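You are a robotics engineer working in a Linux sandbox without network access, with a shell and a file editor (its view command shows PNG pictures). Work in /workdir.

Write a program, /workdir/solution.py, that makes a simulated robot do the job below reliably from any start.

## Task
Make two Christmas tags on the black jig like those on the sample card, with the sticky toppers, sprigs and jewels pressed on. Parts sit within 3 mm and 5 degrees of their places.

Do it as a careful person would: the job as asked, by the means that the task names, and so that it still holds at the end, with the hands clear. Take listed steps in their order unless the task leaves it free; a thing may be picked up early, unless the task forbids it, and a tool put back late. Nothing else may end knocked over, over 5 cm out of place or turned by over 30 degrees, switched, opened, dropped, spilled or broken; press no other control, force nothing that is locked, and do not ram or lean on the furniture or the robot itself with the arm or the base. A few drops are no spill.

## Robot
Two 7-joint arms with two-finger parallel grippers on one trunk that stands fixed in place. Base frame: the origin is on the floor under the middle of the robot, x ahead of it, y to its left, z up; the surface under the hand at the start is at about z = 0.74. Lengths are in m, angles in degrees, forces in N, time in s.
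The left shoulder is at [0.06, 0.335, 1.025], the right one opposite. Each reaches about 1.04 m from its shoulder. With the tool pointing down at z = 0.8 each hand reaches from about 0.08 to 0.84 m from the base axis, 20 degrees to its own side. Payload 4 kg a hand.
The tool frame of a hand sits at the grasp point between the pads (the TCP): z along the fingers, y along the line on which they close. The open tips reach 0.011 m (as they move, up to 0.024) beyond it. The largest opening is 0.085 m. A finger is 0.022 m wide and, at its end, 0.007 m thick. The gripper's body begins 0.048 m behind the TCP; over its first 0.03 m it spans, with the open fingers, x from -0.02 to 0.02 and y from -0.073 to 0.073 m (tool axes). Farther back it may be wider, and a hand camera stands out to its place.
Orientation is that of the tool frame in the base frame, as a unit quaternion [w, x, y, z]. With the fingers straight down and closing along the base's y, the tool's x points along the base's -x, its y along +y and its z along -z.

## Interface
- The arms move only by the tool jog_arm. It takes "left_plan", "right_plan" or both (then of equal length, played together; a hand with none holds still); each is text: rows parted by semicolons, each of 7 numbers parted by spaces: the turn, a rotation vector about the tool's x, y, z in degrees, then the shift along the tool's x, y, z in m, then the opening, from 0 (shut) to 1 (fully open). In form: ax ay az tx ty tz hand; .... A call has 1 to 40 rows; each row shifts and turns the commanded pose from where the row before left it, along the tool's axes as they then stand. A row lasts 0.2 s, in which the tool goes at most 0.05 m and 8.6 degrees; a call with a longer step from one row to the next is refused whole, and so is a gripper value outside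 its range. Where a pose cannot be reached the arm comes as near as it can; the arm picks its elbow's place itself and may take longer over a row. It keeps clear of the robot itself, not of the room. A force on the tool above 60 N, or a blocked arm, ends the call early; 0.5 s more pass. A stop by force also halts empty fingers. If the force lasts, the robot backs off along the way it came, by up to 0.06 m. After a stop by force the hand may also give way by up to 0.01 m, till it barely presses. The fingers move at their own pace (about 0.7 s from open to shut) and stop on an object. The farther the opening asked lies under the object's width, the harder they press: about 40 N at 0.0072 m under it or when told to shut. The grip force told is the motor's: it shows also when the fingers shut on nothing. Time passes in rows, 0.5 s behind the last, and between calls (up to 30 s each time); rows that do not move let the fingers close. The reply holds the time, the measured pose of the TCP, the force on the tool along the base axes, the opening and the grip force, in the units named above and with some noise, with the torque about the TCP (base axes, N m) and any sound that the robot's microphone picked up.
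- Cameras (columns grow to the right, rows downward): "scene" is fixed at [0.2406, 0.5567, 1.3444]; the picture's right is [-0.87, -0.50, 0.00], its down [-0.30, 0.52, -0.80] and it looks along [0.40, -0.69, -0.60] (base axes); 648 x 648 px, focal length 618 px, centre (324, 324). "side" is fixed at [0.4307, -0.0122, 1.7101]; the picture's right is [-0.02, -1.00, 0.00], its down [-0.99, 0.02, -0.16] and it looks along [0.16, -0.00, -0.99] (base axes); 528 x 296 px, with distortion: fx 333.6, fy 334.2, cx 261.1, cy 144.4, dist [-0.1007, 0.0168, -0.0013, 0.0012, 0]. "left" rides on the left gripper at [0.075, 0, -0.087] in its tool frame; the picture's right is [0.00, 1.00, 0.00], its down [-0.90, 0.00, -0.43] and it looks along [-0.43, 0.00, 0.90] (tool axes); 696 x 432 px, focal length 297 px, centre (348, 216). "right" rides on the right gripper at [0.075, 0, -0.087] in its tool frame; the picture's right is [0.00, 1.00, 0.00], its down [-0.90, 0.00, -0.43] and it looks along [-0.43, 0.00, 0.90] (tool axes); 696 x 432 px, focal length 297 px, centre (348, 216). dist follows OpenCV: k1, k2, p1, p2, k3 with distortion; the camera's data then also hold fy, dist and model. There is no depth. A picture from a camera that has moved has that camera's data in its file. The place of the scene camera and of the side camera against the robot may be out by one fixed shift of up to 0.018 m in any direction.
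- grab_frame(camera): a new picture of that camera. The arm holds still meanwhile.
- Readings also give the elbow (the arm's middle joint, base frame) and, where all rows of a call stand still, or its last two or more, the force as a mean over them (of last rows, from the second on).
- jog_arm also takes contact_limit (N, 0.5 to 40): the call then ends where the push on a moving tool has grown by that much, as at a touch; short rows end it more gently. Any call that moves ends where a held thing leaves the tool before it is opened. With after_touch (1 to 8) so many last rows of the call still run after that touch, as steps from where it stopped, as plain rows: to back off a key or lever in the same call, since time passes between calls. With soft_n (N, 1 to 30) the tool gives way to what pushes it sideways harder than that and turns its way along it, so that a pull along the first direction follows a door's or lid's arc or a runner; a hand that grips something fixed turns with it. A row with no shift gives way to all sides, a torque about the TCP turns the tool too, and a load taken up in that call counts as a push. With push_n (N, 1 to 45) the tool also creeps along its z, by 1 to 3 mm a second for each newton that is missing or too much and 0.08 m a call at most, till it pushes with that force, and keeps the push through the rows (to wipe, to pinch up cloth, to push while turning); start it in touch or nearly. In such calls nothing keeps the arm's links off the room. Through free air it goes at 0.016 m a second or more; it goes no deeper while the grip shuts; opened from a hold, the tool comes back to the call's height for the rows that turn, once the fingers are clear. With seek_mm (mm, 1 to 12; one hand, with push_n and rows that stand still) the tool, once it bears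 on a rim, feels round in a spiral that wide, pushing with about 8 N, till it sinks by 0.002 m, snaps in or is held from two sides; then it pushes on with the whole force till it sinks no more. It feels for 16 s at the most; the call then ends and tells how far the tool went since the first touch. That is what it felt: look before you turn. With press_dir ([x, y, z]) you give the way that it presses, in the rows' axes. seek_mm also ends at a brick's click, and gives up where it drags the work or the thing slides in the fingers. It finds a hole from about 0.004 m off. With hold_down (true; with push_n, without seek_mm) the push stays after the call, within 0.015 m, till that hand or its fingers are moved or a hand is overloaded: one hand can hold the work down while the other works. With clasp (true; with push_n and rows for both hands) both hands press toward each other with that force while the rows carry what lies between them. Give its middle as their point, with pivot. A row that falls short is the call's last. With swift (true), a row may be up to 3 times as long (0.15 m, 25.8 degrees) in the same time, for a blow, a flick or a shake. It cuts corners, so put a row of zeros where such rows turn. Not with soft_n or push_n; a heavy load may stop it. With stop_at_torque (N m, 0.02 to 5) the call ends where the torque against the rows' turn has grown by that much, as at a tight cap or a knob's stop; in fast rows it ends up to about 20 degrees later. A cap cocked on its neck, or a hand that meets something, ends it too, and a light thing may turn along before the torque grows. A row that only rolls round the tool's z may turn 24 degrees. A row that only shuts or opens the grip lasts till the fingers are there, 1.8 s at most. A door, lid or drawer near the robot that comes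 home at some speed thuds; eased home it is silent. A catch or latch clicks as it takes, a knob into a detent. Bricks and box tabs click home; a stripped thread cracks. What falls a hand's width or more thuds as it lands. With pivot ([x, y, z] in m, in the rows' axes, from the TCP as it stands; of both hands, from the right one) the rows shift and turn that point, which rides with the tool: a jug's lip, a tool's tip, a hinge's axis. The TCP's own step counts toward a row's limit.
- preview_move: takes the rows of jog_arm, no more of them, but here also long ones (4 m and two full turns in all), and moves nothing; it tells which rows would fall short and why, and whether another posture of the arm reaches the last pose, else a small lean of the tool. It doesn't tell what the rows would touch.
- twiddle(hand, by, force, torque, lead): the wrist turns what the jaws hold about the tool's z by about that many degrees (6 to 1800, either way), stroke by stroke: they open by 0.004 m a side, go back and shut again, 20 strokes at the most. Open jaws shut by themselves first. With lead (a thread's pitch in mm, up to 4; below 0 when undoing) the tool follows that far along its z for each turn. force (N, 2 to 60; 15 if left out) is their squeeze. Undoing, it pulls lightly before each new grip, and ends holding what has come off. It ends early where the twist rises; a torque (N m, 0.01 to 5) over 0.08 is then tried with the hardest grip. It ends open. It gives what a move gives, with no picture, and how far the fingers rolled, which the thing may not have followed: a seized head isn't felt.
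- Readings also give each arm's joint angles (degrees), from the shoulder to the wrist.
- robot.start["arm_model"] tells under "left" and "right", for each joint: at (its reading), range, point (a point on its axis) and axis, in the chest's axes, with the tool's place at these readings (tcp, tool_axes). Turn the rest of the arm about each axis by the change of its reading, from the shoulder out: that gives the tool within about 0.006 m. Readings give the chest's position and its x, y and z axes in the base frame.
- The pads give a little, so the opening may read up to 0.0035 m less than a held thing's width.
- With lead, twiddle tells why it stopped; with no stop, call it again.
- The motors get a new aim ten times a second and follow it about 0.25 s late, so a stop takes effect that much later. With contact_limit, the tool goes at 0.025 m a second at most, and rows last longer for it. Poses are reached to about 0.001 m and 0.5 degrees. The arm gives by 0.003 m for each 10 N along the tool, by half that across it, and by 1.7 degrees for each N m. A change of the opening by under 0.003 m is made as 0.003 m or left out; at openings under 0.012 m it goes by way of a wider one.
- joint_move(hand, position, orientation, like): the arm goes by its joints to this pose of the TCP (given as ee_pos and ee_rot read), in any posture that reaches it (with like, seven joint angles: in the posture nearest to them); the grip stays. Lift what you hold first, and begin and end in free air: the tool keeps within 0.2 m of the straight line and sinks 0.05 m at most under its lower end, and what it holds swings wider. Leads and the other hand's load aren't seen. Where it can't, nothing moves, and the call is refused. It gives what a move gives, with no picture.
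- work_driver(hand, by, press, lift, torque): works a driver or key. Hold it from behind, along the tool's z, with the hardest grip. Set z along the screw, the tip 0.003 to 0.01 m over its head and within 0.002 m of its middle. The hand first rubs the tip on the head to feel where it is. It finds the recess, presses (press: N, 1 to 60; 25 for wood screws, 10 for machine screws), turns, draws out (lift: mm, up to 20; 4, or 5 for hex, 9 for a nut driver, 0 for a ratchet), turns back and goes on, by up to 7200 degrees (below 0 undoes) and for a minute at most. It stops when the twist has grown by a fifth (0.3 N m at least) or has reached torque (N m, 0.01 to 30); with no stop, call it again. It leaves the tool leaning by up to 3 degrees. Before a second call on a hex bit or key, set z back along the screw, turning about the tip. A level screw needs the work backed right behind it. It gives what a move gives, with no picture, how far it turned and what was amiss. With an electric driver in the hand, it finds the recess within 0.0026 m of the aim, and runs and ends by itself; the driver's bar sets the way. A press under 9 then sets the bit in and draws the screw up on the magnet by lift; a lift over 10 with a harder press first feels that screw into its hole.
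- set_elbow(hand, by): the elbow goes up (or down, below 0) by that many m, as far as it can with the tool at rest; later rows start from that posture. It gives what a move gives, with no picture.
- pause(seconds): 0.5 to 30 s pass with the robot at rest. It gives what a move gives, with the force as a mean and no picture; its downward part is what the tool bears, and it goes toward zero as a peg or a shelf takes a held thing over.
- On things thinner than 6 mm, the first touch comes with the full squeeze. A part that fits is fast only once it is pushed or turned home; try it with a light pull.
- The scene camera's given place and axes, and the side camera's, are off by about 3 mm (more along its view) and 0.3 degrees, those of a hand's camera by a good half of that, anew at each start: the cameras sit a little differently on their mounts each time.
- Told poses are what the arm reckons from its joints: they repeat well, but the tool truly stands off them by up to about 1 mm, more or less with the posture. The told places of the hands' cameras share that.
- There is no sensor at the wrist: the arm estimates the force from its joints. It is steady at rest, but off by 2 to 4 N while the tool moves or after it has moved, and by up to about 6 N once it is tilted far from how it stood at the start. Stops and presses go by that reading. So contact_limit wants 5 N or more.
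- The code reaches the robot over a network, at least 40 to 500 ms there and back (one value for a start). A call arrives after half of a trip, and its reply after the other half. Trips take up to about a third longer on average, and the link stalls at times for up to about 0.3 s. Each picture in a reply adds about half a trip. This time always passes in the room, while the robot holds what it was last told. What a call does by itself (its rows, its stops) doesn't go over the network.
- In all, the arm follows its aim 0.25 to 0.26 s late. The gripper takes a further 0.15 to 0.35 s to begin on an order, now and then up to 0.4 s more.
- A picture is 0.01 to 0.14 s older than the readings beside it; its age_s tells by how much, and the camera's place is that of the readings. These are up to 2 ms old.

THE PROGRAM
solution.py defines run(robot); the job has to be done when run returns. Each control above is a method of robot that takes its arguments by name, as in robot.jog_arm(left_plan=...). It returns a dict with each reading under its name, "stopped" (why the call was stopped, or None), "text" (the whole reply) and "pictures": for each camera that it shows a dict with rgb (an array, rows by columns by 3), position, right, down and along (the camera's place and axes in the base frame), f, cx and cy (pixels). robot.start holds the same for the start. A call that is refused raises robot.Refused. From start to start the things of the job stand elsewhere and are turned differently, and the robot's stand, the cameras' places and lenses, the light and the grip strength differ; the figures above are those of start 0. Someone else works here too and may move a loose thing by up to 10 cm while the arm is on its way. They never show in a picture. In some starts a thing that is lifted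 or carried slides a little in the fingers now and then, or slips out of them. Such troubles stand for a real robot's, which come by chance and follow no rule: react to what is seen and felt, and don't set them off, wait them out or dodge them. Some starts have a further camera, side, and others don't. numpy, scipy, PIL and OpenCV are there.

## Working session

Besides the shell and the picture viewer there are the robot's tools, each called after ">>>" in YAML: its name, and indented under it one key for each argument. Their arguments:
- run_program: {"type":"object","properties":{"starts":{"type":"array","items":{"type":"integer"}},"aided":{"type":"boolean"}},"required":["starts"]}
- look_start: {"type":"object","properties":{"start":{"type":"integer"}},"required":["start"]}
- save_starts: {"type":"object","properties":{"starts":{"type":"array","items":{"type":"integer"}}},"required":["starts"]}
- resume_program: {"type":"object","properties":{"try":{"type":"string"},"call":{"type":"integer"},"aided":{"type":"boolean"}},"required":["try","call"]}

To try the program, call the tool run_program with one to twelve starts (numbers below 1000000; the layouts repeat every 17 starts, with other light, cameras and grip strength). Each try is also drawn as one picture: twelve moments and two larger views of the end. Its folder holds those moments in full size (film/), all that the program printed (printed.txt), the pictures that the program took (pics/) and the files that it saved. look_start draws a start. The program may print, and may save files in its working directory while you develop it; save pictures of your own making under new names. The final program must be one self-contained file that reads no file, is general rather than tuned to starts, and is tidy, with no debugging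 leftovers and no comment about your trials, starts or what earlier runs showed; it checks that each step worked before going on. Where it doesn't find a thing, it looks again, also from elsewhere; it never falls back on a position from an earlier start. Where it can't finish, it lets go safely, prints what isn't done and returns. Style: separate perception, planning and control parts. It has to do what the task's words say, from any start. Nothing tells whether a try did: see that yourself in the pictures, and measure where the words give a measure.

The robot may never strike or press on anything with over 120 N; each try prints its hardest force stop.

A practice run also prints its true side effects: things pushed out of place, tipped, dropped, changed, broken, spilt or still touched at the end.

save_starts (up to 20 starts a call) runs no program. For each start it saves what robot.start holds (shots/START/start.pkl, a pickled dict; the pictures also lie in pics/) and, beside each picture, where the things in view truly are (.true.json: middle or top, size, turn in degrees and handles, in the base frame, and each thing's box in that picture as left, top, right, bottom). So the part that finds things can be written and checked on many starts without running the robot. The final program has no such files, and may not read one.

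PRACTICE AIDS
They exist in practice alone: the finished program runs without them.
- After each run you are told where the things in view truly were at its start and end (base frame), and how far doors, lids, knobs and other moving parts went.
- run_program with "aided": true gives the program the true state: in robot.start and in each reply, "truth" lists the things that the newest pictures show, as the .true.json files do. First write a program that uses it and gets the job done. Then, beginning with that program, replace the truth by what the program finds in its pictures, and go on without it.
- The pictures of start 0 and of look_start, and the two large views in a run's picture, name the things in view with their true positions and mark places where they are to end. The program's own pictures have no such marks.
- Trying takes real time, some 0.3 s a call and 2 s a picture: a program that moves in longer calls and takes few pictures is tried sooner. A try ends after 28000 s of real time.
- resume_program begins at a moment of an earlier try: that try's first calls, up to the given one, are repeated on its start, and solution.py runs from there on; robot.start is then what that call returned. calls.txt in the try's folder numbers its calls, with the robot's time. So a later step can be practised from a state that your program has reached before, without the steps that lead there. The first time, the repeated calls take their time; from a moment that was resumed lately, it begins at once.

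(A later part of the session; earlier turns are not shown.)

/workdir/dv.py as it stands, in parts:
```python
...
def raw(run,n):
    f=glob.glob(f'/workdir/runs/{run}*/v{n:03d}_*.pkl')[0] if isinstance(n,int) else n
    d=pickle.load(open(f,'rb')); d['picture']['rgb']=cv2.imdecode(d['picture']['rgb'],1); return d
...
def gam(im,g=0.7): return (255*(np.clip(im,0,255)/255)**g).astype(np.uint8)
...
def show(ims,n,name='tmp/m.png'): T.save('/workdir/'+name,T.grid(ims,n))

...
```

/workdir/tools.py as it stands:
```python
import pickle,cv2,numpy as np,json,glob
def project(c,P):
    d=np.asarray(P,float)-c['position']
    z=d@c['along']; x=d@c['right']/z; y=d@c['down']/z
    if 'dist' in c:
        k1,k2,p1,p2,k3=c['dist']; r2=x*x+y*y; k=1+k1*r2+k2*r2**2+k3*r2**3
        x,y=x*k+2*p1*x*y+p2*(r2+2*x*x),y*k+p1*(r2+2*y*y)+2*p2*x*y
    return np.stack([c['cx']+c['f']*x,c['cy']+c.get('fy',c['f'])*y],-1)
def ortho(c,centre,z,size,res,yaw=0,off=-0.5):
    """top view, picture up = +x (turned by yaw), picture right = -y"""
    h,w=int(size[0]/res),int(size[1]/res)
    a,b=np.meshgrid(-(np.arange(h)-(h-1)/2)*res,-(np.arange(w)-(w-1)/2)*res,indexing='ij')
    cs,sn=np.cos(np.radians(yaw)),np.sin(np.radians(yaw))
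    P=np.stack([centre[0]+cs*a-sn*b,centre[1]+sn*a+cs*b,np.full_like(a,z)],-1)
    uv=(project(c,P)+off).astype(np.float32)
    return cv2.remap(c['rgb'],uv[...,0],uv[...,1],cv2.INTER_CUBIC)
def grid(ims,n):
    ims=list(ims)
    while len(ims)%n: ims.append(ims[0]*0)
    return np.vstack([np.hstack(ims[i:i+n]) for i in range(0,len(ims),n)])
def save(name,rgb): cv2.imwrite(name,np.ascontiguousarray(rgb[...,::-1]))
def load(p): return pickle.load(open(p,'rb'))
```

```bash
cd /workdir && grep -n -A60 "== gold jewel on the burgundy tag try 1" runs/012_start3/printed.txt | grep -v "burgundy tag rel" | cut -c1-170 | head -120; cat > tmp/t4.py <<'E'
from dv import *
ims=[]
for run,n in (('012_start3',200),('012_start3',201),('012_start3',202),('012_start3',30),('012_start3',69),('012_start1',30)):
    d=raw(run,n); im=gam(d['picture']['rgb'][30:330,140:560]); im=np.ascontiguousarray(im); cv2.putText(im,run[-1]+' %d'%n,(2,14),0,0.5,(255,255,255)); ims.append(im)
show(ims,3)
E
./py tmp/t4.py
```

```text
226:== gold jewel on the burgundy tag try 1 (596.2 -34.7 758.0 -0.4) t 1447.2 cpu 893 call 470
227-      tri (822.8 -115.9 760.6 4.2) q ['0.86', '0.64']
228-   approach v130 (821.4 -115.9 762.0 4.2) -> (821.7 -116.2 762.0 4.2) grip (-5.8 -0.9 24.1 9.0) pitch 14 spin 0 off 0.0 gap 3.5 TRUE 821 -116 z762 yaw 5 tilt 0
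229-   grasp True call 484 want 11.9 got 11.9 force 18.6 at (816.2 -116.9 786.2 13.0)
230-      held v131 slide (1.0 1.1 0.0 0.0) abs (594.8 -34.1 772.3 -0.4) q 0.30 TRUE 594 -34 z773 yaw 1 tilt 0
231-      touch (to 778.1) (591.2 -34.7 786.8 8.4) [-0.7, 0.7, 0.1]
232-      held v132 slide (0.5 1.9 0.0 0.0) abs (597.0 -32.5 762.6 -0.4) q 0.23 TRUE 597 -34 z763 yaw 1 tilt 0
233-      touch (to 778.1) (591.2 -33.9 786.6 8.4) [0.4, 1.3, 0.6]
234-      held v133 slide (0.7 2.1 0.0 0.0) abs (597.1 -31.5 762.4 -0.4) q 0.25 TRUE 597 -32 z763 yaw 0 tilt 1
235-      touch (to 778.1) (591.4 -35.2 786.7 8.3) [-1.0, 1.4, 0.8]
236-      held v134 slide (0.5 1.9 0.0 0.0) abs (597.2 -33.0 762.5 -0.5) q 0.26 TRUE 597 -34 z763 yaw 0 tilt 1
237-      touch (to 778.1) (592.6 -34.2 786.6 8.3) [-0.5, 1.5, 1.2]
238-      held v135 slide (0.2 2.2 0.0 0.0) abs (598.0 -31.8 762.4 -0.5) q 0.23 TRUE 598 -33 z763 yaw 0 tilt 1
239-      touch (to 778.1) (590.0 -34.6 786.7 8.3) [-0.8, 2.7, 0.5]
240-      held v136 slide (0.2 2.2 0.0 0.0) abs (595.5 -32.1 762.5 -0.5) q 0.20 TRUE 595 -33 z763 yaw 0 tilt 1
241-      touch (to 778.1) (590.8 -34.3 786.9 8.4) [-0.3, 1.3, 1.9]
242-      held v137 slide (0.5 1.7 0.0 0.0) abs (596.6 -32.3 762.7 -0.4) q 0.24 TRUE 596 -33 z763 yaw 0 tilt 0
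243-      touch (to 778.1) (590.7 -34.1 786.8 8.4) [-0.3, 1.0, 1.4]
244-      held v138 slide (0.2 2.1 0.0 0.0) abs (596.2 -31.7 762.6 -0.4) q 0.27 TRUE 596 -33 z763 yaw 0 tilt 1
245-gold jewel on the burgundy tag: it would not go down in its place
246-      touch (to 758.2) (816.6 -116.5 791.0 13.2) [1.0, 0.9, -0.1]
247-== gold jewel on the burgundy tag try 2 (596.2 -34.7 758.0 -0.4) t 1537.0 cpu 902 call 542
249-      track v139 gold jewel rel (6.9 1.1 0.0 0.0) abs (602.5 -34.3 758.0 -0.5) q 0.00 TRUE 712 -125 z762 yaw 5 tilt 0
251-      track v140 gold jewel rel (7.0 -5.0 0.0 0.0) abs (602.9 -39.6 758.0 -0.3) q 0.00 TRUE 712 -125 z762 yaw 5 tilt 0
253-      track v141 gold jewel rel (6.6 1.7 0.0 0.0) abs (602.1 -33.4 758.0 -0.2) q 0.00 TRUE 712 -125 z762 yaw 5 tilt 0
255-      track v142 gold jewel rel (2.6 -4.9 0.0 0.0) abs (598.8 -40.1 758.0 -0.2) q 0.00 TRUE 712 -125 z762 yaw 5 tilt 0
256-   inspect False call 550
257-      tri (767.1 -120.9 761.4 4.2) q ['0.92', '0.75']
258-   approach v145 (767.1 -121.3 762.0 4.2) -> (766.7 -121.0 762.0 4.2) grip (-3.4 0.0 23.5 0.0) pitch 8 spin 0 off 0.0 gap 3.5 TRUE 767 -120 z762 yaw 5 tilt 0
259-   grasp True call 564 want 11.8 got 11.9 force 18.4 at (763.2 -121.0 785.6 3.9)
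260-      held v146 slide (0.2 0.4 0.0 0.0) abs (596.1 -35.9 771.6 -0.2) q 0.53 TRUE 596 -36 z772 yaw 1 tilt 0
261-      touch (to 777.5) (592.2 -34.6 783.6 -0.5) [-1.6, 1.6, 0.1]
262-      held v147 slide (0.2 0.6 0.0 0.0) abs (595.9 -34.3 760.0 -0.2) q 0.49 TRUE 595 -35 z760 yaw 1 tilt 0
264-      track v148 gold jewel rel (0.0 -0.2 0.0 0.0) abs (595.5 -35.1 758.0 -0.3) q 0.89 TRUE 595 -34 z758 yaw 2 tilt 0
265-      touch (to 782.5) (596.0 -35.3 788.3 0.2) [-1.3, -0.1, -0.4]
266-   push 17.8 N z 787.8 (595.8 -36.1 790.6 0.2)
267-gold jewel on the burgundy tag: it could not be pressed flat
268-== gold jewel on the burgundy tag try 3 (595.5 -34.8 758.0 -0.3) t 1605.6 cpu 909 call 588
270-      track v149 gold jewel rel (0.1 -0.4 0.0 0.0) abs (595.5 -35.7 758.0 -0.5) q 0.83 TRUE 595 -35 z758 yaw 2 tilt 0
271-      touch (to 782.5) (596.6 -36.5 788.5 -0.2) [-1.3, 0.8, 0.0]
272-   push 19.0 N z 788.0 (596.1 -37.0 790.1 -0.2)
274-      track v150 gold jewel rel (0.1 -0.3 0.0 0.0) abs (595.9 -36.4 758.0 -0.1) q 0.83 TRUE 596 -36 z758 yaw 2 tilt 0
275:== gold jewel on the burgundy tag try 1 (583.6 -13.0 758.0 -0.1) t 1622.3 cpu 909 call 599
276-      tri (712.5 -125.9 760.6 4.2) q ['0.92', '0.75']
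277-   approach v153 (712.1 -126.4 762.0 4.2) -> (712.1 -126.6 762.0 4.2) grip (0.0 -0.0 22.2 9.0) pitch 0 spin 0 off 0.0 gap 3.5 TRUE 712 -126 z762 yaw 5 tilt 0
278-   grasp True call 610 want 11.9 got 11.9 force 18.6 at (712.0 -126.3 784.2 13.4)
279-      held v154 slide (0.0 0.3 -1.6 0.0) abs (583.4 -13.3 768.9 0.3) q 0.76 TRUE 582 -13 z770 yaw -1 tilt 1
280-      touch (to 776.2) (583.4 -13.0 782.5 9.1) [-0.9, 0.3, -0.5]
281-      held v155 slide (-0.2 0.1 0.0 0.0) abs (583.2 -13.3 760.3 -0.2) q 0.49 TRUE 583 -13 z760 yaw -3 tilt 1
283-      track v156 gold jewel rel (-0.4 0.4 0.0 0.0) abs (583.1 -12.8 758.0 0.1) q 0.73 TRUE 583 -12 z758 yaw -2 tilt 0
284-      touch (to 782.5) (583.1 -12.1 788.6 0.3) [-0.3, 1.9, 0.2]
285-   push 18.2 N z 788.1 (582.3 -12.3 790.5 0.3)
286-gold jewel on the burgundy tag: it could not be pressed flat
287-== gold jewel on the burgundy tag try 2 (583.6 -13.2 758.0 0.1) t 1669.3 cpu 915 call 630
289-      track v157 gold jewel rel (-0.6 0.2 0.0 0.0) abs (582.8 -12.8 758.0 -0.1) q 0.92 TRUE 583 -12 z758 yaw -2 tilt 0
290-      touch (to 782.5) (583.2 -12.8 788.5 -0.1) [-0.5, 0.4, -0.4]
291-   push 18.1 N z 788.0 (583.0 -13.4 790.5 -0.1)
292-gold jewel on the burgundy tag: it could not be pressed flat
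293-== gold jewel on the burgundy tag try 3 (583.4 -13.0 758.0 -0.1) t 1684.0 cpu 915 call 639
295-      track v158 gold jewel rel (-0.6 0.3 0.0 0.0) abs (583.2 -13.1 758.0 0.3) q 0.84 TRUE 583 -12 z758 yaw -2 tilt 0
296-      touch (to 782.5) (583.5 -13.1 788.4 0.1) [-0.4, 1.5, -1.3]
297-   push 18.1 N z 788.0 (583.3 -13.5 790.7 0.1)
298-gold jewel on the burgundy tag: it could not be pressed flat
299-== gold jewel on the burgundy tag try 4 (583.8 -13.3 758.0 0.3) t 1699.1 cpu 916 call 648
301-      track v159 gold jewel rel (-0.7 0.3 0.0 0.0) abs (583.0 -13.1 758.0 0.3) q 0.81 TRUE 583 -12 z758 yaw -2 tilt 0
302-      touch (to 782.5) (582.9 -13.2 788.5 0.1) [0.2, 1.5, -0.6]
303-   push 18.4 N z 788.0 (583.1 -13.3 791.5 0.1)
304-gold jewel on the burgundy tag: it could not be pressed flat
305-== gold jewel on the burgundy tag try 5 (583.8 -13.3 758.0 0.3) t 1714.3 cpu 916 call 657
307-      track v160 gold jewel rel (-0.6 0.3 0.0 0.0) abs (583.2 -12.8 758.0 0.6) q 0.80 TRUE 583 -12 z758 yaw -2 tilt 0
308-      touch (to 782.5) (584.0 -13.0 788.1 -0.2) [-0.6, 0.4, 0.1]
309-   push 18.4 N z 787.7 (584.0 -13.2 791.5 -0.2)
310-gold jewel on the burgundy tag: it could not be pressed flat
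311-== gold jewel on the burgundy tag try 6 (583.8 -13.1 758.0 0.6) t 1729.3 cpu 916 call 666
313-      track v161 gold jewel rel (-0.6 0.1 0.0 0.0) abs (583.3 -12.9 758.0 0.7) q 0.86 TRUE 583 -12 z758 yaw -2 tilt 0
314-      touch (to 782.5) (583.1 -12.9 788.4 0.1) [-1.4, 0.7, -0.9]
315-   push 18.1 N z 788.0 (583.0 -12.9 790.9 0.1)
316-gold jewel on the burgundy tag: it could not be pressed flat
317-== gold jewel on the burgundy tag try 7 (583.8 -13.0 758.0 0.7) t 1744.5 cpu 916 call 675
319-      track v162 gold jewel rel (1.5 5.3 0.0 0.0) abs (585.4 -8.1 758.0 -0.0) q 0.00 TRUE 596 -36 z758 yaw 2 tilt 0
321-      track v163 gold jewel rel (-0.1 0.4 0.0 0.0) abs (584.2 -11.9 758.0 0.2) q 0.00 TRUE 560 -16 z808 yaw 267 tilt 0
323-      track v164 gold jewel rel (2.0 3.6 0.0 0.0) abs (585.9 -9.0 758.0 0.3) q 0.00 TRUE 596 -36 z758 yaw 2 tilt 0
325-      track v165 gold jewel rel (-5.1 3.9 0.0 0.0) abs (579.0 -8.9 758.0 0.0) q 0.00 TRUE 596 -36 z758 yaw 2 tilt 0
326-   inspect False call 683
327-gold jewel on the burgundy tag: it is stuck on out of place
328:== gold jewel on the burgundy tag try 1 (656.3 -4.8 758.0 0.0) t 1758.6 cpu 917 call 683
329-   approach v167 (576.7 -241.1 762.0 4.2) -> None TRUE 478 -243 z809 yaw -87 tilt 1
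330-      tri (827.7 -115.2 764.2 4.2) q ['0.41', '0.41']
331-   approach v169 (831.1 -115.5 762.0 4.2) -> None TRUE 827 -114 z765 yaw 3 tilt 17
332-   approach v171 (636.9 -332.9 762.0 4.2) -> None TRUE 542 -361 z809 yaw -78 tilt 0
333-   approach v172 (636.4 -322.0 762.0 4.2) -> None TRUE 537 -324 z809 yaw -87 tilt 0
334-   approach v174 (493.0 -334.3 762.0 4.2) -> None TRUE 399 -302 z809 yaw 246 tilt 1
335-   approach v175 (497.5 -322.6 762.0 4.2) -> None TRUE 408 -279 z809 yaw 246 tilt 0
336-gold jewel on the burgundy tag: it was not found within reach
337-== gold jewel on the burgundy tag try 4 (656.3 -4.8 758.0 0.0) t 1824.0 cpu 960 call 710
338-   approach v177 (574.8 -254.6 762.0 4.2) -> None TRUE 481 -222 z809 yaw 246 tilt 1
339-   approach v178 (576.6 -241.7 762.0 4.2) -> None TRUE 479 -228 z809 yaw 264 tilt 0
340-   approach v178 (847.4 -118.3 740.0 4.2) -> None TRUE 827 -114 z765 yaw 3 tilt 17
341-   approach v180 (635.2 -321.8 762.0 4.2) -> None TRUE 536 -324 z809 yaw -87 tilt 1
342-   approach v181 (635.8 -332.6 762.0 4.2) -> None TRUE 541 -362 z809 yaw -78 tilt 0
343-   approach v183 (491.5 -334.9 762.0 4.2) -> None TRUE 397 -302 z810 yaw 246 tilt 0
344-gold jewel on the burgundy tag: it was not found within reach
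345-== gold jewel on the burgundy tag try 7 (656.3 -4.8 758.0 0.0) t 1885.2 cpu 1005 call 731
346-   approach v185 (576.9 -242.7 762.0 4.2) -> None TRUE 478 -245 z811 yaw -87 tilt 0
347-   approach v186 (577.0 -253.7 762.0 4.2) -> None TRUE 482 -282 z811 yaw -78 tilt 0
348-   approach v186 (847.0 -118.3 740.0 4.2) -> None TRUE 827 -114 z765 yaw 3 tilt 17
349-   approach v188 (636.3 -323.6 762.0 4.2) -> None TRUE 537 -325 z811 yaw -86 tilt 0
350-   approach v189 (636.0 -335.1 762.0 4.2) -> None TRUE 612 -431 z811 yaw -14 tilt 0
351-   approach v191 (493.3 -334.6 762.0 4.2) -> None TRUE 399 -302 z811 yaw 247 tilt 1
352-gold jewel on the burgundy tag: it was not found within reach
353-== silver jewel on the rainbow tag try 1 (594.6 50.8 758.0 0.1) t 1942.7 cpu 1044 call 752
354-      tri (655.8 176.9 761.6 3.5) q ['1.00', '1.00']
355-   approach v194 (655.9 175.9 762.0 3.5) -> (655.4 177.1 762.0 3.5) grip (0.0 -0.0 22.2 18.0) pitch 0 spin 0 off 0.0 gap 3.5 TRUE 656 176 z762 yaw 4 tilt 0
356-   grasp True call 767 want 11.9 got 11.6 force 19.2 at (655.5 177.0 784.5 21.4)
357-      held v195 slide (-0.2 0.1 0.0 0.0) abs (594.6 51.1 770.6 0.1) q 0.85 TRUE 595 51 z770 yaw 0 tilt 0
358-      touch (to 776.2) (594.6 50.7 782.4 17.9) [-1.4, -1.3, -2.6]
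359-      held v196 slide (-0.0 0.1 0.0 0.0) abs (594.4 50.9 759.9 0.1) q 0.83 TRUE 595 51 z760 yaw 0 tilt 0
360-      track v197 rainbow tag rel (0.7 0.7 0.0 -0.2) abs (625.1 69.1 756.0 -0.0) q 0.97 freez 0.6 TRUE 626 69 z756 yaw 0 tilt 0
361-      track v197 silver jewel rel (-0.2 -0.4 0.0 0.0) abs (594.3 50.5 758.0 -0.0) q 0.94 TRUE 595 50 z758 yaw 3 tilt 0
362-      touch (to 782.5) (594.0 50.4 788.3 0.3) [0.0, -0.7, -2.7]
```

View /workdir/tmp/m.png

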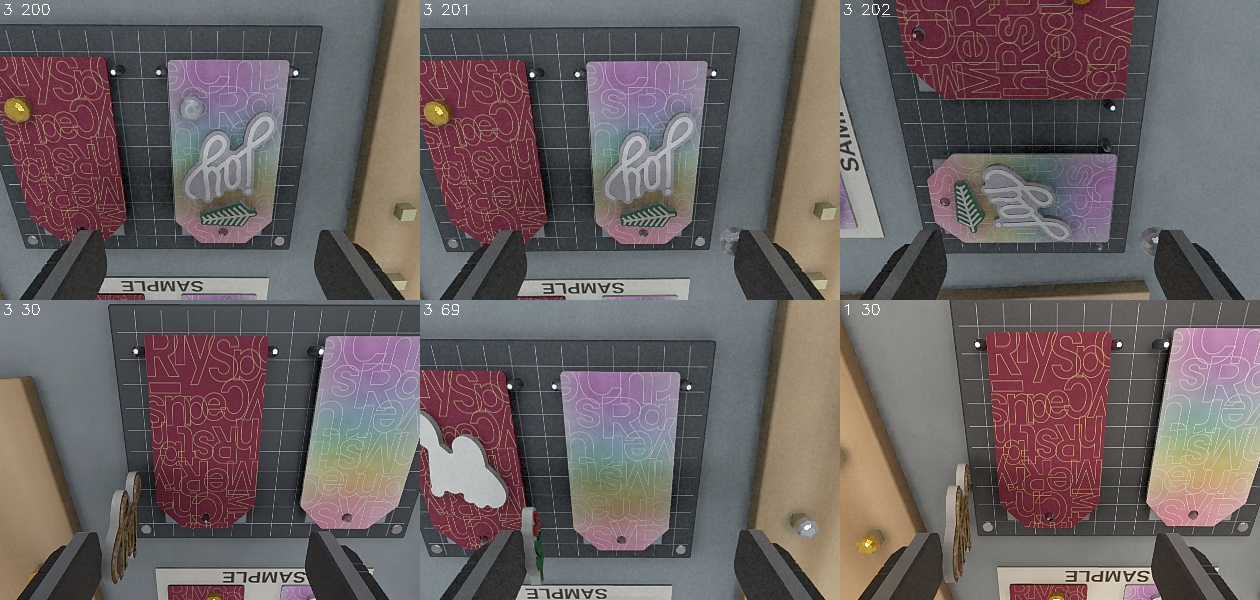

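```bash
cd /workdir && cut -c1-220 runs/010_start4/printed.txt | head -40; echo ------; cut -c1-220 runs/011_start4/printed.txt | head -60; sed -n '805,816p' runs/012_start3/log.txt | cut -c1-200; grep -E "^(66[6-9]|67[0-6]) " runs/012_start3/log.txt | cut -c1-200
```

```text
([0.572, -0.168, 0.76], [0.758, 0.763], 0, -90.0)
0 0 0 0 18 (572.0 -166.8 786.8 -0.2) (572.3 -166.7 786.5 -0.2) [-4.6, -2.3, 18.7] z now 787.5 ([0.572, -0.168, 0.76], [0.758, 0.763], 0, -90.0)
1 0 0 0 18 (573.9 -166.2 786.6 0.2) (574.0 -166.0 786.4 0.1) [-4.8, -2.9, 18.8] z now 787.4 ([0.572, -0.168, 0.76], [0.758, 0.763], 0, -90.0)
2 0.5 0 0 18 (573.1 -166.9 786.8 -0.3) (573.1 -166.7 786.5 -0.3) [-5.3, -1.3, 18.7] z now 787.4 ([0.57, -0.168, 0.76], [0.758, 0.763], 0, -90.0)
3 -0.5 0 0 18 (572.2 -166.5 786.7 0.2) (572.5 -166.3 786.5 0.2) [-6.4, -1.6, 18.0] z now 786.8 ([0.571, -0.167, 0.76], [0.758, 0.763], 0, -90.0)
4 0 0.5 0 18 (572.1 -166.1 786.6 0.2) (572.1 -165.9 786.3 0.2) [-4.8, -1.7, 17.1] z now 786.5 ([0.571, -0.167, 0.76], [0.758, 0.763], 0, -90.0)
5 0 -0.5 0 18 (572.4 -166.5 786.8 0.2) (572.4 -166.4 786.6 0.2) [-4.4, -0.3, 18.0] z now 787.5 ([0.571, -0.169, 0.761], [0.758, 0.764], 1, -90.0)
6 1 0 0 18 (574.1 -166.1 789.2 0.2) (574.0 -165.7 786.6 0.1) [-5.8, -2.5, 17.7] z now 787.6 ([0.572, -0.168, 0.76], [0.758, 0.763], 0, -90.0)
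7 -1 0 0 18 (571.9 -166.3 786.7 -0.3) (572.2 -166.2 786.5 -0.3) [-5.5, -2.6, 18.2] z now 786.6 ([0.572, -0.168, 0.76], [0.758, 0.763], 0, -90.0)
8 0 1 0 18 (572.6 -165.1 786.6 0.1) (572.9 -165.0 786.4 0.1) [-6.1, -2.2, 17.8] z now 787.0 ([0.572, -0.168, 0.76], [0.758, 0.763], 0, -90.0)
9 0 -1 0 18 (573.3 -167.3 786.6 0.1) (573.5 -167.2 786.3 0.1) [-6.1, -0.6, 17.5] z now 786.5 ([0.572, -0.168, 0.76], [0.758, 0.763], 0, -90.0)
10 2 0 0 18 (574.4 -166.1 786.7 0.1) (574.6 -165.9 786.5 0.1) [-6.1, 0.0, 18.1] z now 787.5 ([0.571, -0.169, 0.76], [0.758, 0.763], 0, -90.0)
11 -2 0 0 18 (570.3 -165.8 786.8 -0.3) (570.7 -165.7 786.6 -0.3) [-5.9, -0.9, 18.2] z now 787.4 ([0.571, -0.169, 0.761], [0.758, 0.764], 1, -90.0)
12 0 2 0 18 (572.8 -164.7 786.6 0.1) (572.9 -164.6 786.4 0.1) [-8.7, -1.6, 17.8] z now 786.6 ([0.571, -0.168, 0.76], [0.758, 0.763], 0, -90.0)
13 0 -2 0 18 (571.8 -168.7 786.5 0.1) (572.8 -168.2 786.4 0.1) [-6.4, -2.0, 19.3] z now 786.7 ([0.57, -0.168, 0.76], [0.758, 0.763], 0, -90.0)
14 0 0 0 30 (573.1 -166.9 787.0 0.1) (573.3 -166.7 786.6 0.2) [-8.7, -4.6, 30.3] z now 786.9 ([0.571, -0.168, 0.76], [0.758, 0.763], 0, -90.0)
15 1 1 0 30 (573.0 -165.1 786.6 0.1) (573.1 -165.0 786.3 0.1) [-7.4, -5.0, 31.3] z now 786.5 ([0.571, -0.168, 0.76], [0.758, 0.763], 0, -90.0)
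16 -1 -1 0 30 (572.1 -167.8 786.9 -0.3) (572.3 -167.6 786.5 -0.3) [-8.0, -4.4, 30.3] z now 786.8 ([0.57, -0.168, 0.76], [0.758, 0.763], 0, -90.0)
17 0 0 -45 30 (572.6 -166.6 786.8 -44.7) (572.9 -166.5 786.5 -44.7) [-9.5, -3.3, 30.2] z now 786.5 ([0.572, -0.167, 0.76], [0.758, 0.763], 0, -90.0)
18 0 0 -90 30 (570.8 -166.8 786.5 -90.0) (571.6 -166.5 786.2 -90.0) [-10.2, -3.3, 29.4] z now 786.5 ([0.572, -0.168, 0.76], [0.758, 0.763], 0, -90.0)
------
0 0 0 0 18 (573.1 -166.6 786.3 -0.2) [-7.3, -2.4, 18.1] z 787.6 788.9 ([0.572, -0.168], [0.758, 0.763], 0, [0.576, -0.167]) 
1 0 0 0 18 (572.2 -166.3 786.3 -0.2) [-6.5, -2.7, 18.2] z 787.6 789.6 ([0.572, -0.168], [0.758, 0.763], 0, [0.576, -0.167]) 
2 0 0 0 18 (572.9 -166.6 786.2 0.3) [-6.3, -2.5, 17.0] z 787.6 788.7 ([0.572, -0.167], [0.76, 0.765], 1, [0.576, -0.167]) STUCK
   waited ([0.572, -0.168], [0.759, 0.765], 1, [0.576, -0.167])
   opened 0.004 0.004 ([0.572, -0.168], [0.758, 0.763], 0, [0.576, -0.167]) [-0.1, -0.2, -0.8]
3 0 0 0 18 (573.2 -166.4 786.6 0.3) [-6.0, -1.9, 18.0] z 786.7 789.2 ([0.571, -0.168], [0.758, 0.763], 0, [0.575, -0.168]) 
4 0 -0.5 0 18 (572.7 -167.0 786.4 -0.3) [-5.8, -1.9, 17.7] z 787.6 790.0 ([0.571, -0.168], [0.758, 0.763], 0, [0.575, -0.167]) 
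5 -2 0 0 18 (570.3 -166.1 786.2 0.1) [-4.6, -3.7, 18.2] z 787.6 788.8 ([0.572, -0.168], [0.758, 0.763], 0, [0.576, -0.167]) 
6 0 -0.5 0 18 (572.8 -166.9 786.3 0.1) [-4.7, -0.9, 17.8] z 786.5 789.6 ([0.571, -0.168], [0.758, 0.763], 0, [0.575, -0.168]) 
7 -2 0 0 18 (571.1 -167.2 786.4 -0.3) [-6.4, -2.1, 17.8] z 786.6 789.0 ([0.571, -0.169], [0.758, 0.763], 0, [0.574, -0.168]) 
8 0 0 0 10 (572.0 -166.6 786.5 0.2) [-1.9, -0.3, 9.1] z 789.8 789.8 ([0.571, -0.169], [0.758, 0.763], 0, [0.574, -0.168]) 
9 0 0 0 10 (573.2 -166.5 786.5 0.2) [-3.7, -1.7, 9.2] z 790.1 789.9 ([0.571, -0.169], [0.758, 0.763], 0, [0.574, -0.168]) 
10 0 0 0 10 (572.8 -166.5 786.8 -0.3) [-3.4, -2.1, 10.0] z 788.7 789.8 ([0.57, -0.169], [0.758, 0.763], 0, [0.574, -0.168]) 
11 0 0 0 10 (572.9 -166.3 786.5 0.1) [-2.9, -0.8, 10.7] z 788.7 789.9 ([0.57, -0.169], [0.758, 0.763], 0, [0.574, -0.168]) 
12 4 0 0 25 (576.8 -166.3 786.3 0.2) [-8.5, -4.1, 26.2] z 787.5 789.0 ([0.57, -0.169], [0.758, 0.763], 0, [0.574, -0.168]) 
13 6 0 0 25 (578.1 -166.2 786.3 0.2) [-8.3, -3.8, 25.2] z 786.7 789.7 ([0.57, -0.169], [0.758, 0.763], 0, [0.574, -0.168]) 
14 8 0 0 25 (580.8 -166.7 786.3 -0.1) [-9.4, -1.8, 25.3] z 786.7 789.6 ([0.571, -0.169], [0.758, 0.763], 0, [0.575, -0.168]) 
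15 4 -3 0 25 (576.7 -169.1 786.1 -0.2) [-8.3, 0.0, 25.2] z 787.7 788.6 ([0.571, -0.169], [0.758, 0.763], 0, [0.575, -0.168]) 
16 6 -3 0 25 (578.6 -170.4 786.2 -0.2) [-8.4, -2.1, 25.8] z 787.7 788.9 ([0.571, -0.169], [0.758, 0.763], 0, [0.575, -0.168]) 
17 8 -3 0 25 (580.7 -168.8 786.4 -0.1) [-6.9, -2.6, 23.7] z 786.8 788.9 ([0.571, -0.169], [0.758, 0.763], 0, [0.575, -0.169]) 
18 4 3 0 25 (576.8 -163.8 786.1 -0.1) [-9.9, -4.4, 25.9] z 787.6 788.9 ([0.571, -0.169], [0.758, 0.763], 0, [0.575, -0.168]) 
19 6 3 0 25 (578.9 -163.6 786.4 0.5) [-9.9, -2.8, 25.0] z 786.7 789.1 ([0.572, -0.169], [0.758, 0.763], 0, [0.576, -0.168]) 
20 8 3 0 25 (580.9 -163.7 786.4 -0.1) [-7.5, -2.0, 23.3] z 786.9 789.8 ([0.572, -0.168], [0.758, 0.767], 4, [0.576, -0.167]) STUCK
   waited ([0.572, -0.168], [0.758, 0.767], 4, [0.576, -0.167])
   opened 0.004 0.004 ([0.572, -0.168], [0.758, 0.763], 0, [0.576, -0.167]) [-1.2, 1.8, -0.8]
21 4 0 -90 25 (576.2 -166.4 786.5 -90.0) [-8.9, -2.6, 25.7] z 787.5 790.0 ([0.572, -0.168], [0.758, 0.763], 0, [0.576, -0.167]) 
22 6 -3 -90 25 (578.4 -169.2 786.4 -90.0) [-8.7, -1.3, 25.6] z 786.7 789.9 ([0.572, -0.168], [0.758, 0.763], 0, [0.576, -0.167]) 
23 8 -3 -90 25 (580.6 -170.1 786.4 -89.8) [-10.1, -4.5, 26.5] z 786.7 789.8 ([0.572, -0.168], [0.758, 0.763], 0, [0.576, -0.167]) 
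24 2 -3 -90 25 (575.3 -169.8 786.4 -90.3) [-7.3, -4.7, 24.7] z 787.4 789.7 ([0.571, -0.168], [0.758, 0.763], 0, [0.575, -0.167]) 
25 4 0 -45 25 (576.9 -165.8 786.4 -44.9) [-8.2, -0.3, 25.1] z 787.8 789.6 ([0.57, -0.168], [0.758, 0.763], 0, [0.574, -0.167]) 
26 6 -3 -45 25 (578.7 -169.0 786.2 -44.8) [-7.5, -2.0, 24.4] z 786.7 789.4 ([0.57, -0.169], [0.758, 0.763], 0, [0.574, -0.168]) 
27 -14 12 0 25 (557.9 -155.3 786.3 -0.1) [-8.5, -4.6, 25.8] z 786.7 789.2 ([0.571, -0.168], [0.758, 0.763], 0, [0.574, -0.168]) 
28 -12 -5 0 25 (561.4 -171.4 786.0 -0.1) [-6.7, -4.2, 24.8] z 787.5 789.0 ([0.57, -0.168], [0.76, 0.765], 0, [0.574, -0.168]) STUCK
   waited ([0.57, -0.168], [0.76, 0.765], 0, [0.574, -0.168])
   opened 0.004 0.004 ([0.57, -0.168], [0.758, 0.763], 0, [0.574, -0.167]) [0.9, -0.3, -0.5]
29 12 -14 0 25 (584.3 -180.7 786.3 -0.0) [-8.9, -3.8, 26.0] z 787.8 788.9 ([0.571, -0.167], [0.759, 0.765], 2, [0.575, -0.167]) STUCK
   waited ([0.571, -0.167], [0.759, 0.765], 1, [0.575, -0.167])
   opened 0.004 0.004 ([0.571, -0.168], [0.758, 0.763], 0, [0.575, -0.167]) [-0.7, 0.6, -0.2]
666 1729.3 right 4 - [-0.1, 0.0, -34.4] [0.5839, -0.0133, 0.8263] F [-0.2, 1.1, -0.7] w 0.0139 0.0 
667 1731.0 right 3 - [-50.2, -2.2, 0.1] [0.6343, -0.0157, 0.8262] F [-1.3, 2.1, -1.3] w 0.0853 0.0 
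669 1732.8 right 5 - [51.0, 2.5, 30.5] [0.5835, -0.0128, 0.7957] F [-1.4, 0.8, -1.4] w 0.0 19.2 
670 1735.0 right 7 G [0.0, 0.0, 12.7] [0.5831, -0.0129, 0.7889] F [-1.4, 0.7, -0.9] w 0.0 12.6 stopped in row 7 (right hand): the force on the tool changed by as much as was asked; the 
671 1737.2 right 8 - [0.7, -0.5, 8.0] [0.5833, -0.0128, 0.7886] F [-4.0, -0.3, 10.3] w 0.0 13.8 
672 1740.1 right 12 - [0.5, -0.3, 5.9] [0.5834, -0.0128, 0.7885] F [-6.8, -2.3, 18.1] w 0.0 13.4 
673 1741.9 right 6 - [-1.2, 0.8, -16.4] [0.583, -0.0129, 0.7914] F [-0.8, 1.6, -1.9] w 0.0 18.4 
674 1743.1 right 1 - [0.0, 0.0, 0.0] [0.583, -0.0129, 0.7914] F [-0.8, 1.6, -2.0] w 0.0139 0.1 
675 1744.5 right 4 - [0.2, 0.0, -34.1] [0.5834, -0.0131, 0.826] F [-0.4, 1.0, -1.3] w 0.0139 0.0 
676 1746.2 right 3 - [-51.2, -2.5, -0.2] [0.634, -0.0154, 0.8261] F [-0.4, 0.9, -0.2] w 0.0853 0.0 
```

```bash
cd /workdir && grep -E "^(80[6-9]|81[0-6]) " runs/012_start3/log.txt | cut -c1-200; ./py - <<'E'
from dv import *
d=raw('012_start3',201)
for t in d['truth']:
    print(t)
print(d['tool'][0])
E
```

```text
806 2026.4 left 4 - [0.1, 0.0, -34.1] [0.5953, 0.0521, 0.8255] F [-2.8, -0.2, -5.7] w 0.0139 0.1 
807 2028.1 left 3 - [-44.5, 8.3, -0.1] [0.6395, 0.0606, 0.8247] F [0.0, -2.0, -5.0] w 0.0853 0.0 
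809 2029.9 left 5 - [45.0, -9.0, 30.5] [0.5941, 0.0515, 0.7944] F [-0.3, -1.9, -5.2] w 0.0 17.3 
810 2031.9 left 7 G [0.0, 0.0, 12.2] [0.5949, 0.0512, 0.788] F [-2.0, -0.6, -4.4] w 0.0 13.2 stopped in row 7 (left hand): the force on the tool changed by as much as was asked; the c
811 2034.0 left 8 - [0.8, 0.4, 8.0] [0.595, 0.051, 0.7877] F [-5.2, 0.5, 7.1] w 0.0 13.2 
812 2037.2 left 13 - [0.7, 0.4, 7.2] [0.5949, 0.051, 0.7875] F [-6.7, 1.6, 15.7] w 0.0 12.5 
813 2039.2 left 7 - [-1.5, -0.8, -17.7] [0.5946, 0.0513, 0.7904] F [-2.5, 0.0, -5.9] w 0.0 17.2 
814 2040.4 left 1 - [0.0, 0.0, 0.0] [0.5947, 0.0513, 0.7904] F [-2.5, 0.0, -6.2] w 0.0139 0.1 
815 2041.8 left 4 - [-0.1, 0.0, -34.2] [0.5951, 0.0515, 0.825] F [-2.5, -1.7, -4.6] w 0.0139 0.1 
816 2043.5 left 3 - [-44.7, 8.4, 0.1] [0.6393, 0.0604, 0.825] F [-1.1, 0.2, -4.9] w 0.0853 0.0 
{'name': 'thick rainbow tag', 'centre': [0.626, 0.069, 0.757], 'size': [0.058, 0.106, 0.002], 'yaw': -90.0, 'tilt': 0, 'foot_top_z': [0.756, 0.758]}
{'name': 'white joy topper', 'centre': [0.622, 0.07, 0.76], 'size': [0.049, 0.052, 0.005], 'yaw': -91.0, 'tilt': 0, 'foot_top_z': [0.758, 0.763]}
{'name': 'fir sprig', 'centre': [0.657, 0.072, 0.761], 'size': [0.034, 0.016, 0.005], 'yaw': -82.0, 'tilt': 0, 'foot_top_z': [0.758, 0.763]}
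{'name': 'berry sprig', 'centre': [0.578, 0.236, 0.756], 'size': [0.035, 0.015, 0.005], 'yaw': 166.0, 'tilt': 180, 'foot_top_z': [0.754, 0.759]}
{'name': 'silver jewel', 'centre': [0.64, 0.104, 0.811], 'size': [0.012, 0.012, 0.006], 'yaw': -87.0, 'tilt': 6, 'foot_top_z': [0.807, 0.815]}
{'name': 'thick burgundy tag', 'centre': [0.625, -0.018, 0.757], 'size': [0.058, 0.106, 0.002], 'yaw': -90.0, 'tilt': 0, 'foot_top_z': [0.756, 0.758]}
{'name': 'gold joy topper', 'centre': [0.845, -0.099, 0.758], 'size': [0.049, 0.051, 0.005], 'yaw': 86.0, 'tilt': 163, 'foot_top_z': [0.747, 0.769]}
{'name': 'gold jewel', 'centre': [0.827, -0.114, 0.77], 'size': [0.012, 0.012, 0.006], 'yaw': -87.0, 'tilt': 17, 'foot_top_z': [0.765, 0.775]}
{'name': 'gold jewel', 'centre': [0.596, -0.036, 0.761], 'size': [0.012, 0.012, 0.006], 'yaw': -88.0, 'tilt': 0, 'foot_top_z': [0.758, 0.764]}
{'name': 'gold jewel', 'centre': [0.391, -0.413, 0.988], 'size': [0.012, 0.012, 0.006], 'yaw': -131.0, 'tilt': 0, 'foot_top_z': [0.985, 0.991]}
{'name': 'sample card', 'centre': [0.785, 0.025, 0.745], 'size': [0.16, 0.124, 0.01], 'yaw': -90.0, 'tilt': 0, 'foot_top_z': [0.74, 0.75]}
{'name': 'rainbow trimmings board', 'centre': [0.663, 0.217, 0.751], 'size': [0.13, 0.26, 0.022], 'yaw': -86.0, 'tilt': 0, 'foot_top_z': [0.74, 0.762]}
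{'name': 'burgundy trimmings board', 'centre': [0.725, -0.165, 0.751], 'size': [0.13, 0.26, 0.022], 'yaw': -85.0, 'tilt': 0, 'foot_top_z': [0.74, 0.762]}
{'name': 'letter r block', 'centre': [0.595, -0.355, 0.752], 'size': [0.016, 0.02, 0.025], 'yaw': -88.0, 'tilt': 0, 'foot_top_z': [0.74, 0.765]}
{'name': 'letter s block', 'centre': [0.595, -0.29, 0.752], 'size': [0.016, 0.02, 0.025], 'yaw': -85.0, 'tilt': 0, 'foot_top_z': [0.74, 0.765]}
{'name': 'red album page', 'centre': [0.609, 0.38, 0.757], 'size': [0.141, 0.056, 0.002], 'yaw': -90.0, 'tilt': 0, 'foot_top_z': [0.756, 0.758]}
[0.6393 0.0604 0.8253]
```

```bash
cd /workdir && grep -E "^==|grasp|press|touch|inspect|: " runs/009_start4/printed.txt | cut -c1-150 | head -90; head -5 runs/009_start4/calls.txt | cut -c1-200; wc -l runs/009_start*/calls.txt
```

```text
      touch at 779.8 (to 760.0) (575.3 -167.7 779.8 0.1) [-1.2, -0.5, 0.6]
      touch at 779.9 (to 773.4) (575.7 -167.6 779.9 -0.3) [0.1, 0.2, 1.2]
      touch at 779.8 (to 760.0) (576.1 -82.5 779.8 -0.0) [-0.8, 0.1, 2.3]
      touch at 779.8 (to 774.2) (575.9 -82.9 779.8 0.0) [0.8, -0.2, 3.0]
== burgundy tag (574.7 -167.8 756.0 0.0) t 89.9 cpu 18
   grasp True want 58.0 got 57.6 force 19.1 at (614.8 -358.2 778.2 -11.7) j [-19.0, 54.1, -30.1, 81.1, 30.7, 53.1, 148.9]
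      touch at 772.2 (to 766.2) (575.5 -167.3 772.2 0.5) [0.2, 0.3, 1.5]
== rainbow tag (574.6 -81.8 756.0 0.0) t 137.7 cpu 23
   grasp True want 58.0 got 58.0 force 19.4 at (674.6 82.0 778.5 -2.7) j [4.9, 72.7, -55.2, 50.3, 53.8, 76.4, 137.3]
      touch at 772.4 (to 766.5) (574.8 -81.5 772.4 0.1) [-1.8, 1.7, 3.6]
== gold topper on the burgundy tag (570.7 -167.0 758.0 -1.2) t 178.4 cpu 29
   grasp True want 39.5 got 40.9 force 16.5 at (482.8 -301.5 785.0 -13.1) j [-18.3, 42.4, -32.6, 109.3, 35.3, 38.5, 131.0]
      touch at 781.1 (to 775.0) (580.9 -171.5 781.1 -1.8) [-0.7, -0.1, -0.2]
      touch at 786.7 (to 781.4) (572.9 -166.6 786.7 0.2) [-1.6, 1.5, 1.3]
== berry sprig on the rainbow tag (533.3 -73.4 758.0 0.2) t 228.8 cpu 36
   grasp True want 15.2 got 15.1 force 17.1 at (651.3 7.8 786.6 86.7) j [16.9, 69.2, -38.2, 45.2, 37.1, 74.3, 49.2]
      touch at 782.7 (to 776.6) (534.3 -74.4 782.7 89.6) [0.1, 0.2, 2.4]
      touch at 786.8 (to 781.0) (533.1 -73.0 786.8 -0.2) [-1.0, 0.8, 2.3]
== fir sprig on the rainbow tag (605.0 -78.0 758.0 8.3) t 279.6 cpu 43
   grasp True want 32.8 got 33.7 force 16.4 at (704.5 8.6 786.7 -2.3) j [17.4, 76.1, -49.2, 31.4, 50.3, 80.0, 141.2]
      touch at 782.3 (to 776.7) (603.7 -78.6 782.3 7.9) [-0.7, -0.6, 4.0]
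      touch at 787.0 (to 781.0) (603.9 -78.2 787.0 -0.2) [0.6, 1.0, 2.3]
== white topper on the rainbow tag (570.1 -81.0 758.0 0.1) t 330.2 cpu 49
   grasp True want 40.1 got 40.3 force 16.6 at (532.8 51.4 785.8 -2.5) j [5.1, 60.0, -50.6, 81.9, 49.4, 62.0, 117.1]
      touch at 781.7 (to 775.8) (580.0 -85.4 781.7 0.6) [0.7, -0.3, 2.4]
      touch at 787.1 (to 781.4) (572.5 -79.8 787.1 -0.3) [0.3, 0.2, 2.6]
== gold jewel on the burgundy tag (606.3 -153.1 758.0 -0.0) t 375.8 cpu 57
      touch at 783.4 (to 774.3) (625.0 267.6 783.4 -3.9) [-0.7, 0.4, 4.1]
   grasp False want 12.0 got 6.5 force 0.1 at (624.9 267.7 784.1 -3.9) j [-19.4, 59.8, -50.4, 82.9, 52.4, 57.7, 140.9]
gold jewel on the burgundy tag: the fingers did not close on it
      touch at 783.0 (to 774.3) (623.4 267.8 783.0 -3.3) [-1.4, -1.4, 3.5]
   grasp False want 12.0 got 8.5 force 0.1 at (624.2 267.3 783.3 -3.8) j [-18.4, 59.0, -48.3, 82.9, 50.6, 56.7, 141.8]
gold jewel on the burgundy tag: the fingers did not close on it
      touch at 778.7 (to 763.8) (718.4 373.6 778.7 32.2) [-1.0, 0.5, 3.4]
gold jewel on the burgundy tag: the fingers met something on the way down
      touch at 783.0 (to 774.7) (622.7 268.0 783.0 -3.6) [-0.3, -0.4, 4.1]
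   grasp False want 12.0 got 6.8 force 0.1 at (623.9 268.0 783.6 -3.6) j [-17.0, 57.6, -44.8, 82.7, 46.8, 55.2, 144.1]
gold jewel on the burgundy tag: the fingers did not close on it
      touch at 778.5 (to 775.6) (717.2 444.3 778.5 32.1) [-1.1, -0.5, 3.5]
      touch at 778.7 (to 764.6) (717.0 443.4 778.7 32.1) [-0.9, 0.2, 3.2]
gold jewel on the burgundy tag: the fingers met something on the way down
      touch at 783.3 (to 774.2) (624.0 267.2 783.3 -4.0) [0.0, -0.3, 4.2]
   grasp False want 12.0 got 7.6 force 0.0 at (624.0 267.4 784.4 -3.6) j [-17.6, 57.6, -45.8, 83.5, 48.3, 54.7, 142.7]
gold jewel on the burgundy tag: the fingers did not close on it
== gold jewel on the burgundy tag (534.0 -161.1 758.0 -0.0) t 959.2 cpu 347
gold jewel on the burgundy tag: the right arm did not get there (None)
gold jewel on the burgundy tag: it was not found within reach
gold jewel on the burgundy tag: it was not found within reach
gold jewel on the burgundy tag: it was not found within reach
gold jewel on the burgundy tag: the right arm did not get there (None)
gold jewel on the burgundy tag: it was not found within reach
== gold jewel on the burgundy tag (546.0 -184.5 758.0 -0.0) t 1839.0 cpu 841
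gold jewel on the burgundy tag: it was not found within reach
gold jewel on the burgundy tag: the right arm did not get there (None)
gold jewel on the burgundy tag: it was not found within reach
gold jewel on the burgundy tag: the left arm did not get there (None)
gold jewel on the burgundy tag: the right arm did not get there (None)
gold jewel on the burgundy tag: it was not found within reach
== silver jewel on the rainbow tag (543.4 -99.2 758.0 -0.3) t 2831.6 cpu 1394
   grasp True want 11.9 got 11.5 force 16.9 at (596.3 12.3 786.7 15.5) j [11.6, 65.4, -47.3, 62.9, 45.9, 68.8, 108.3]
silver jewel on the rainbow tag: the left arm did not get there (None)
      touch at 787.0 (to 764.2) (539.6 -93.3 787.0 125.7) [1.5, -4.7, 1.5]
      touch at 782.9 (to 767.2) (618.7 271.1 782.9 15.2) [-1.7, -0.3, 2.3]
      touch at 782.9 (to 756.2) (618.3 270.9 782.9 15.2) [-2.5, -1.9, 1.7]
silver jewel on the rainbow tag: the fingers met something on the way down
      touch at 772.8 (to 768.8) (618.9 277.2 772.8 96.5) [-1.3, -0.1, 2.7]
      touch at 772.3 (to 757.8) (618.7 277.3 772.3 96.5) [-1.3, 0.7, 2.1]
silver jewel on the rainbow tag: the fingers met something on the way down
      touch at 780.5 (to 766.2) (602.6 186.8 780.5 15.2) [-1.4, 0.3, 2.9]
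      touch at 780.4 (to 755.2) (602.7 186.8 780.4 15.2) [-1.5, 0.7, 3.5]
silver jewel on the rainbow tag: the fingers met something on the way down
      touch at 780.1 (to 769.6) (688.2 268.4 780.1 15.4) [-1.8, -0.6, 3.8]
      touch at 780.2 (to 758.6) (688.3 268.0 780.2 15.4) [-1.0, -0.8, 2.6]
silver jewel on the rainbow tag: the fingers met something on the way down
      touch at 782.7 (to 771.4) (708.7 236.7 782.7 15.2) [-1.0, 1.3, 3.3]
silver jewel on the rainbow tag: the fingers met something on the way down
Not done: gold jewel on the burgundy tag, gold jewel on the burgundy tag, gold jewel on the burgundy tag, silver jewel on the rainbow tag
1 3.6 s joint_move
2 5.8 s joint_move
3 9.3 s jog_arm
4 9.5 s grab_frame
5 12.7 s jog_arm
  403 runs/009_start1/calls.txt
  590 runs/009_start2/calls.txt
  739 runs/009_start3/calls.txt
 1527 runs/009_start4/calls.txt
 3259 total
```

```bash
cd /workdir && cat > tmp/t4.py <<'E'
from dv import *
ims=[]
for run,n in (('012_start1',84),('012_start1',91),('012_start1',179),('012_start1',181),('012_start3',132),('012_start1',238)):
    d=raw(run,n); im=gam(d['picture']['rgb'][30:330,140:560]); im=np.ascontiguousarray(im); cv2.putText(im,run[-1]+' %d'%n,(2,14),0,0.5,(255,255,255)); ims.append(im)
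show(ims,3)
E
./py tmp/t4.py
```

```text
(no output)
```

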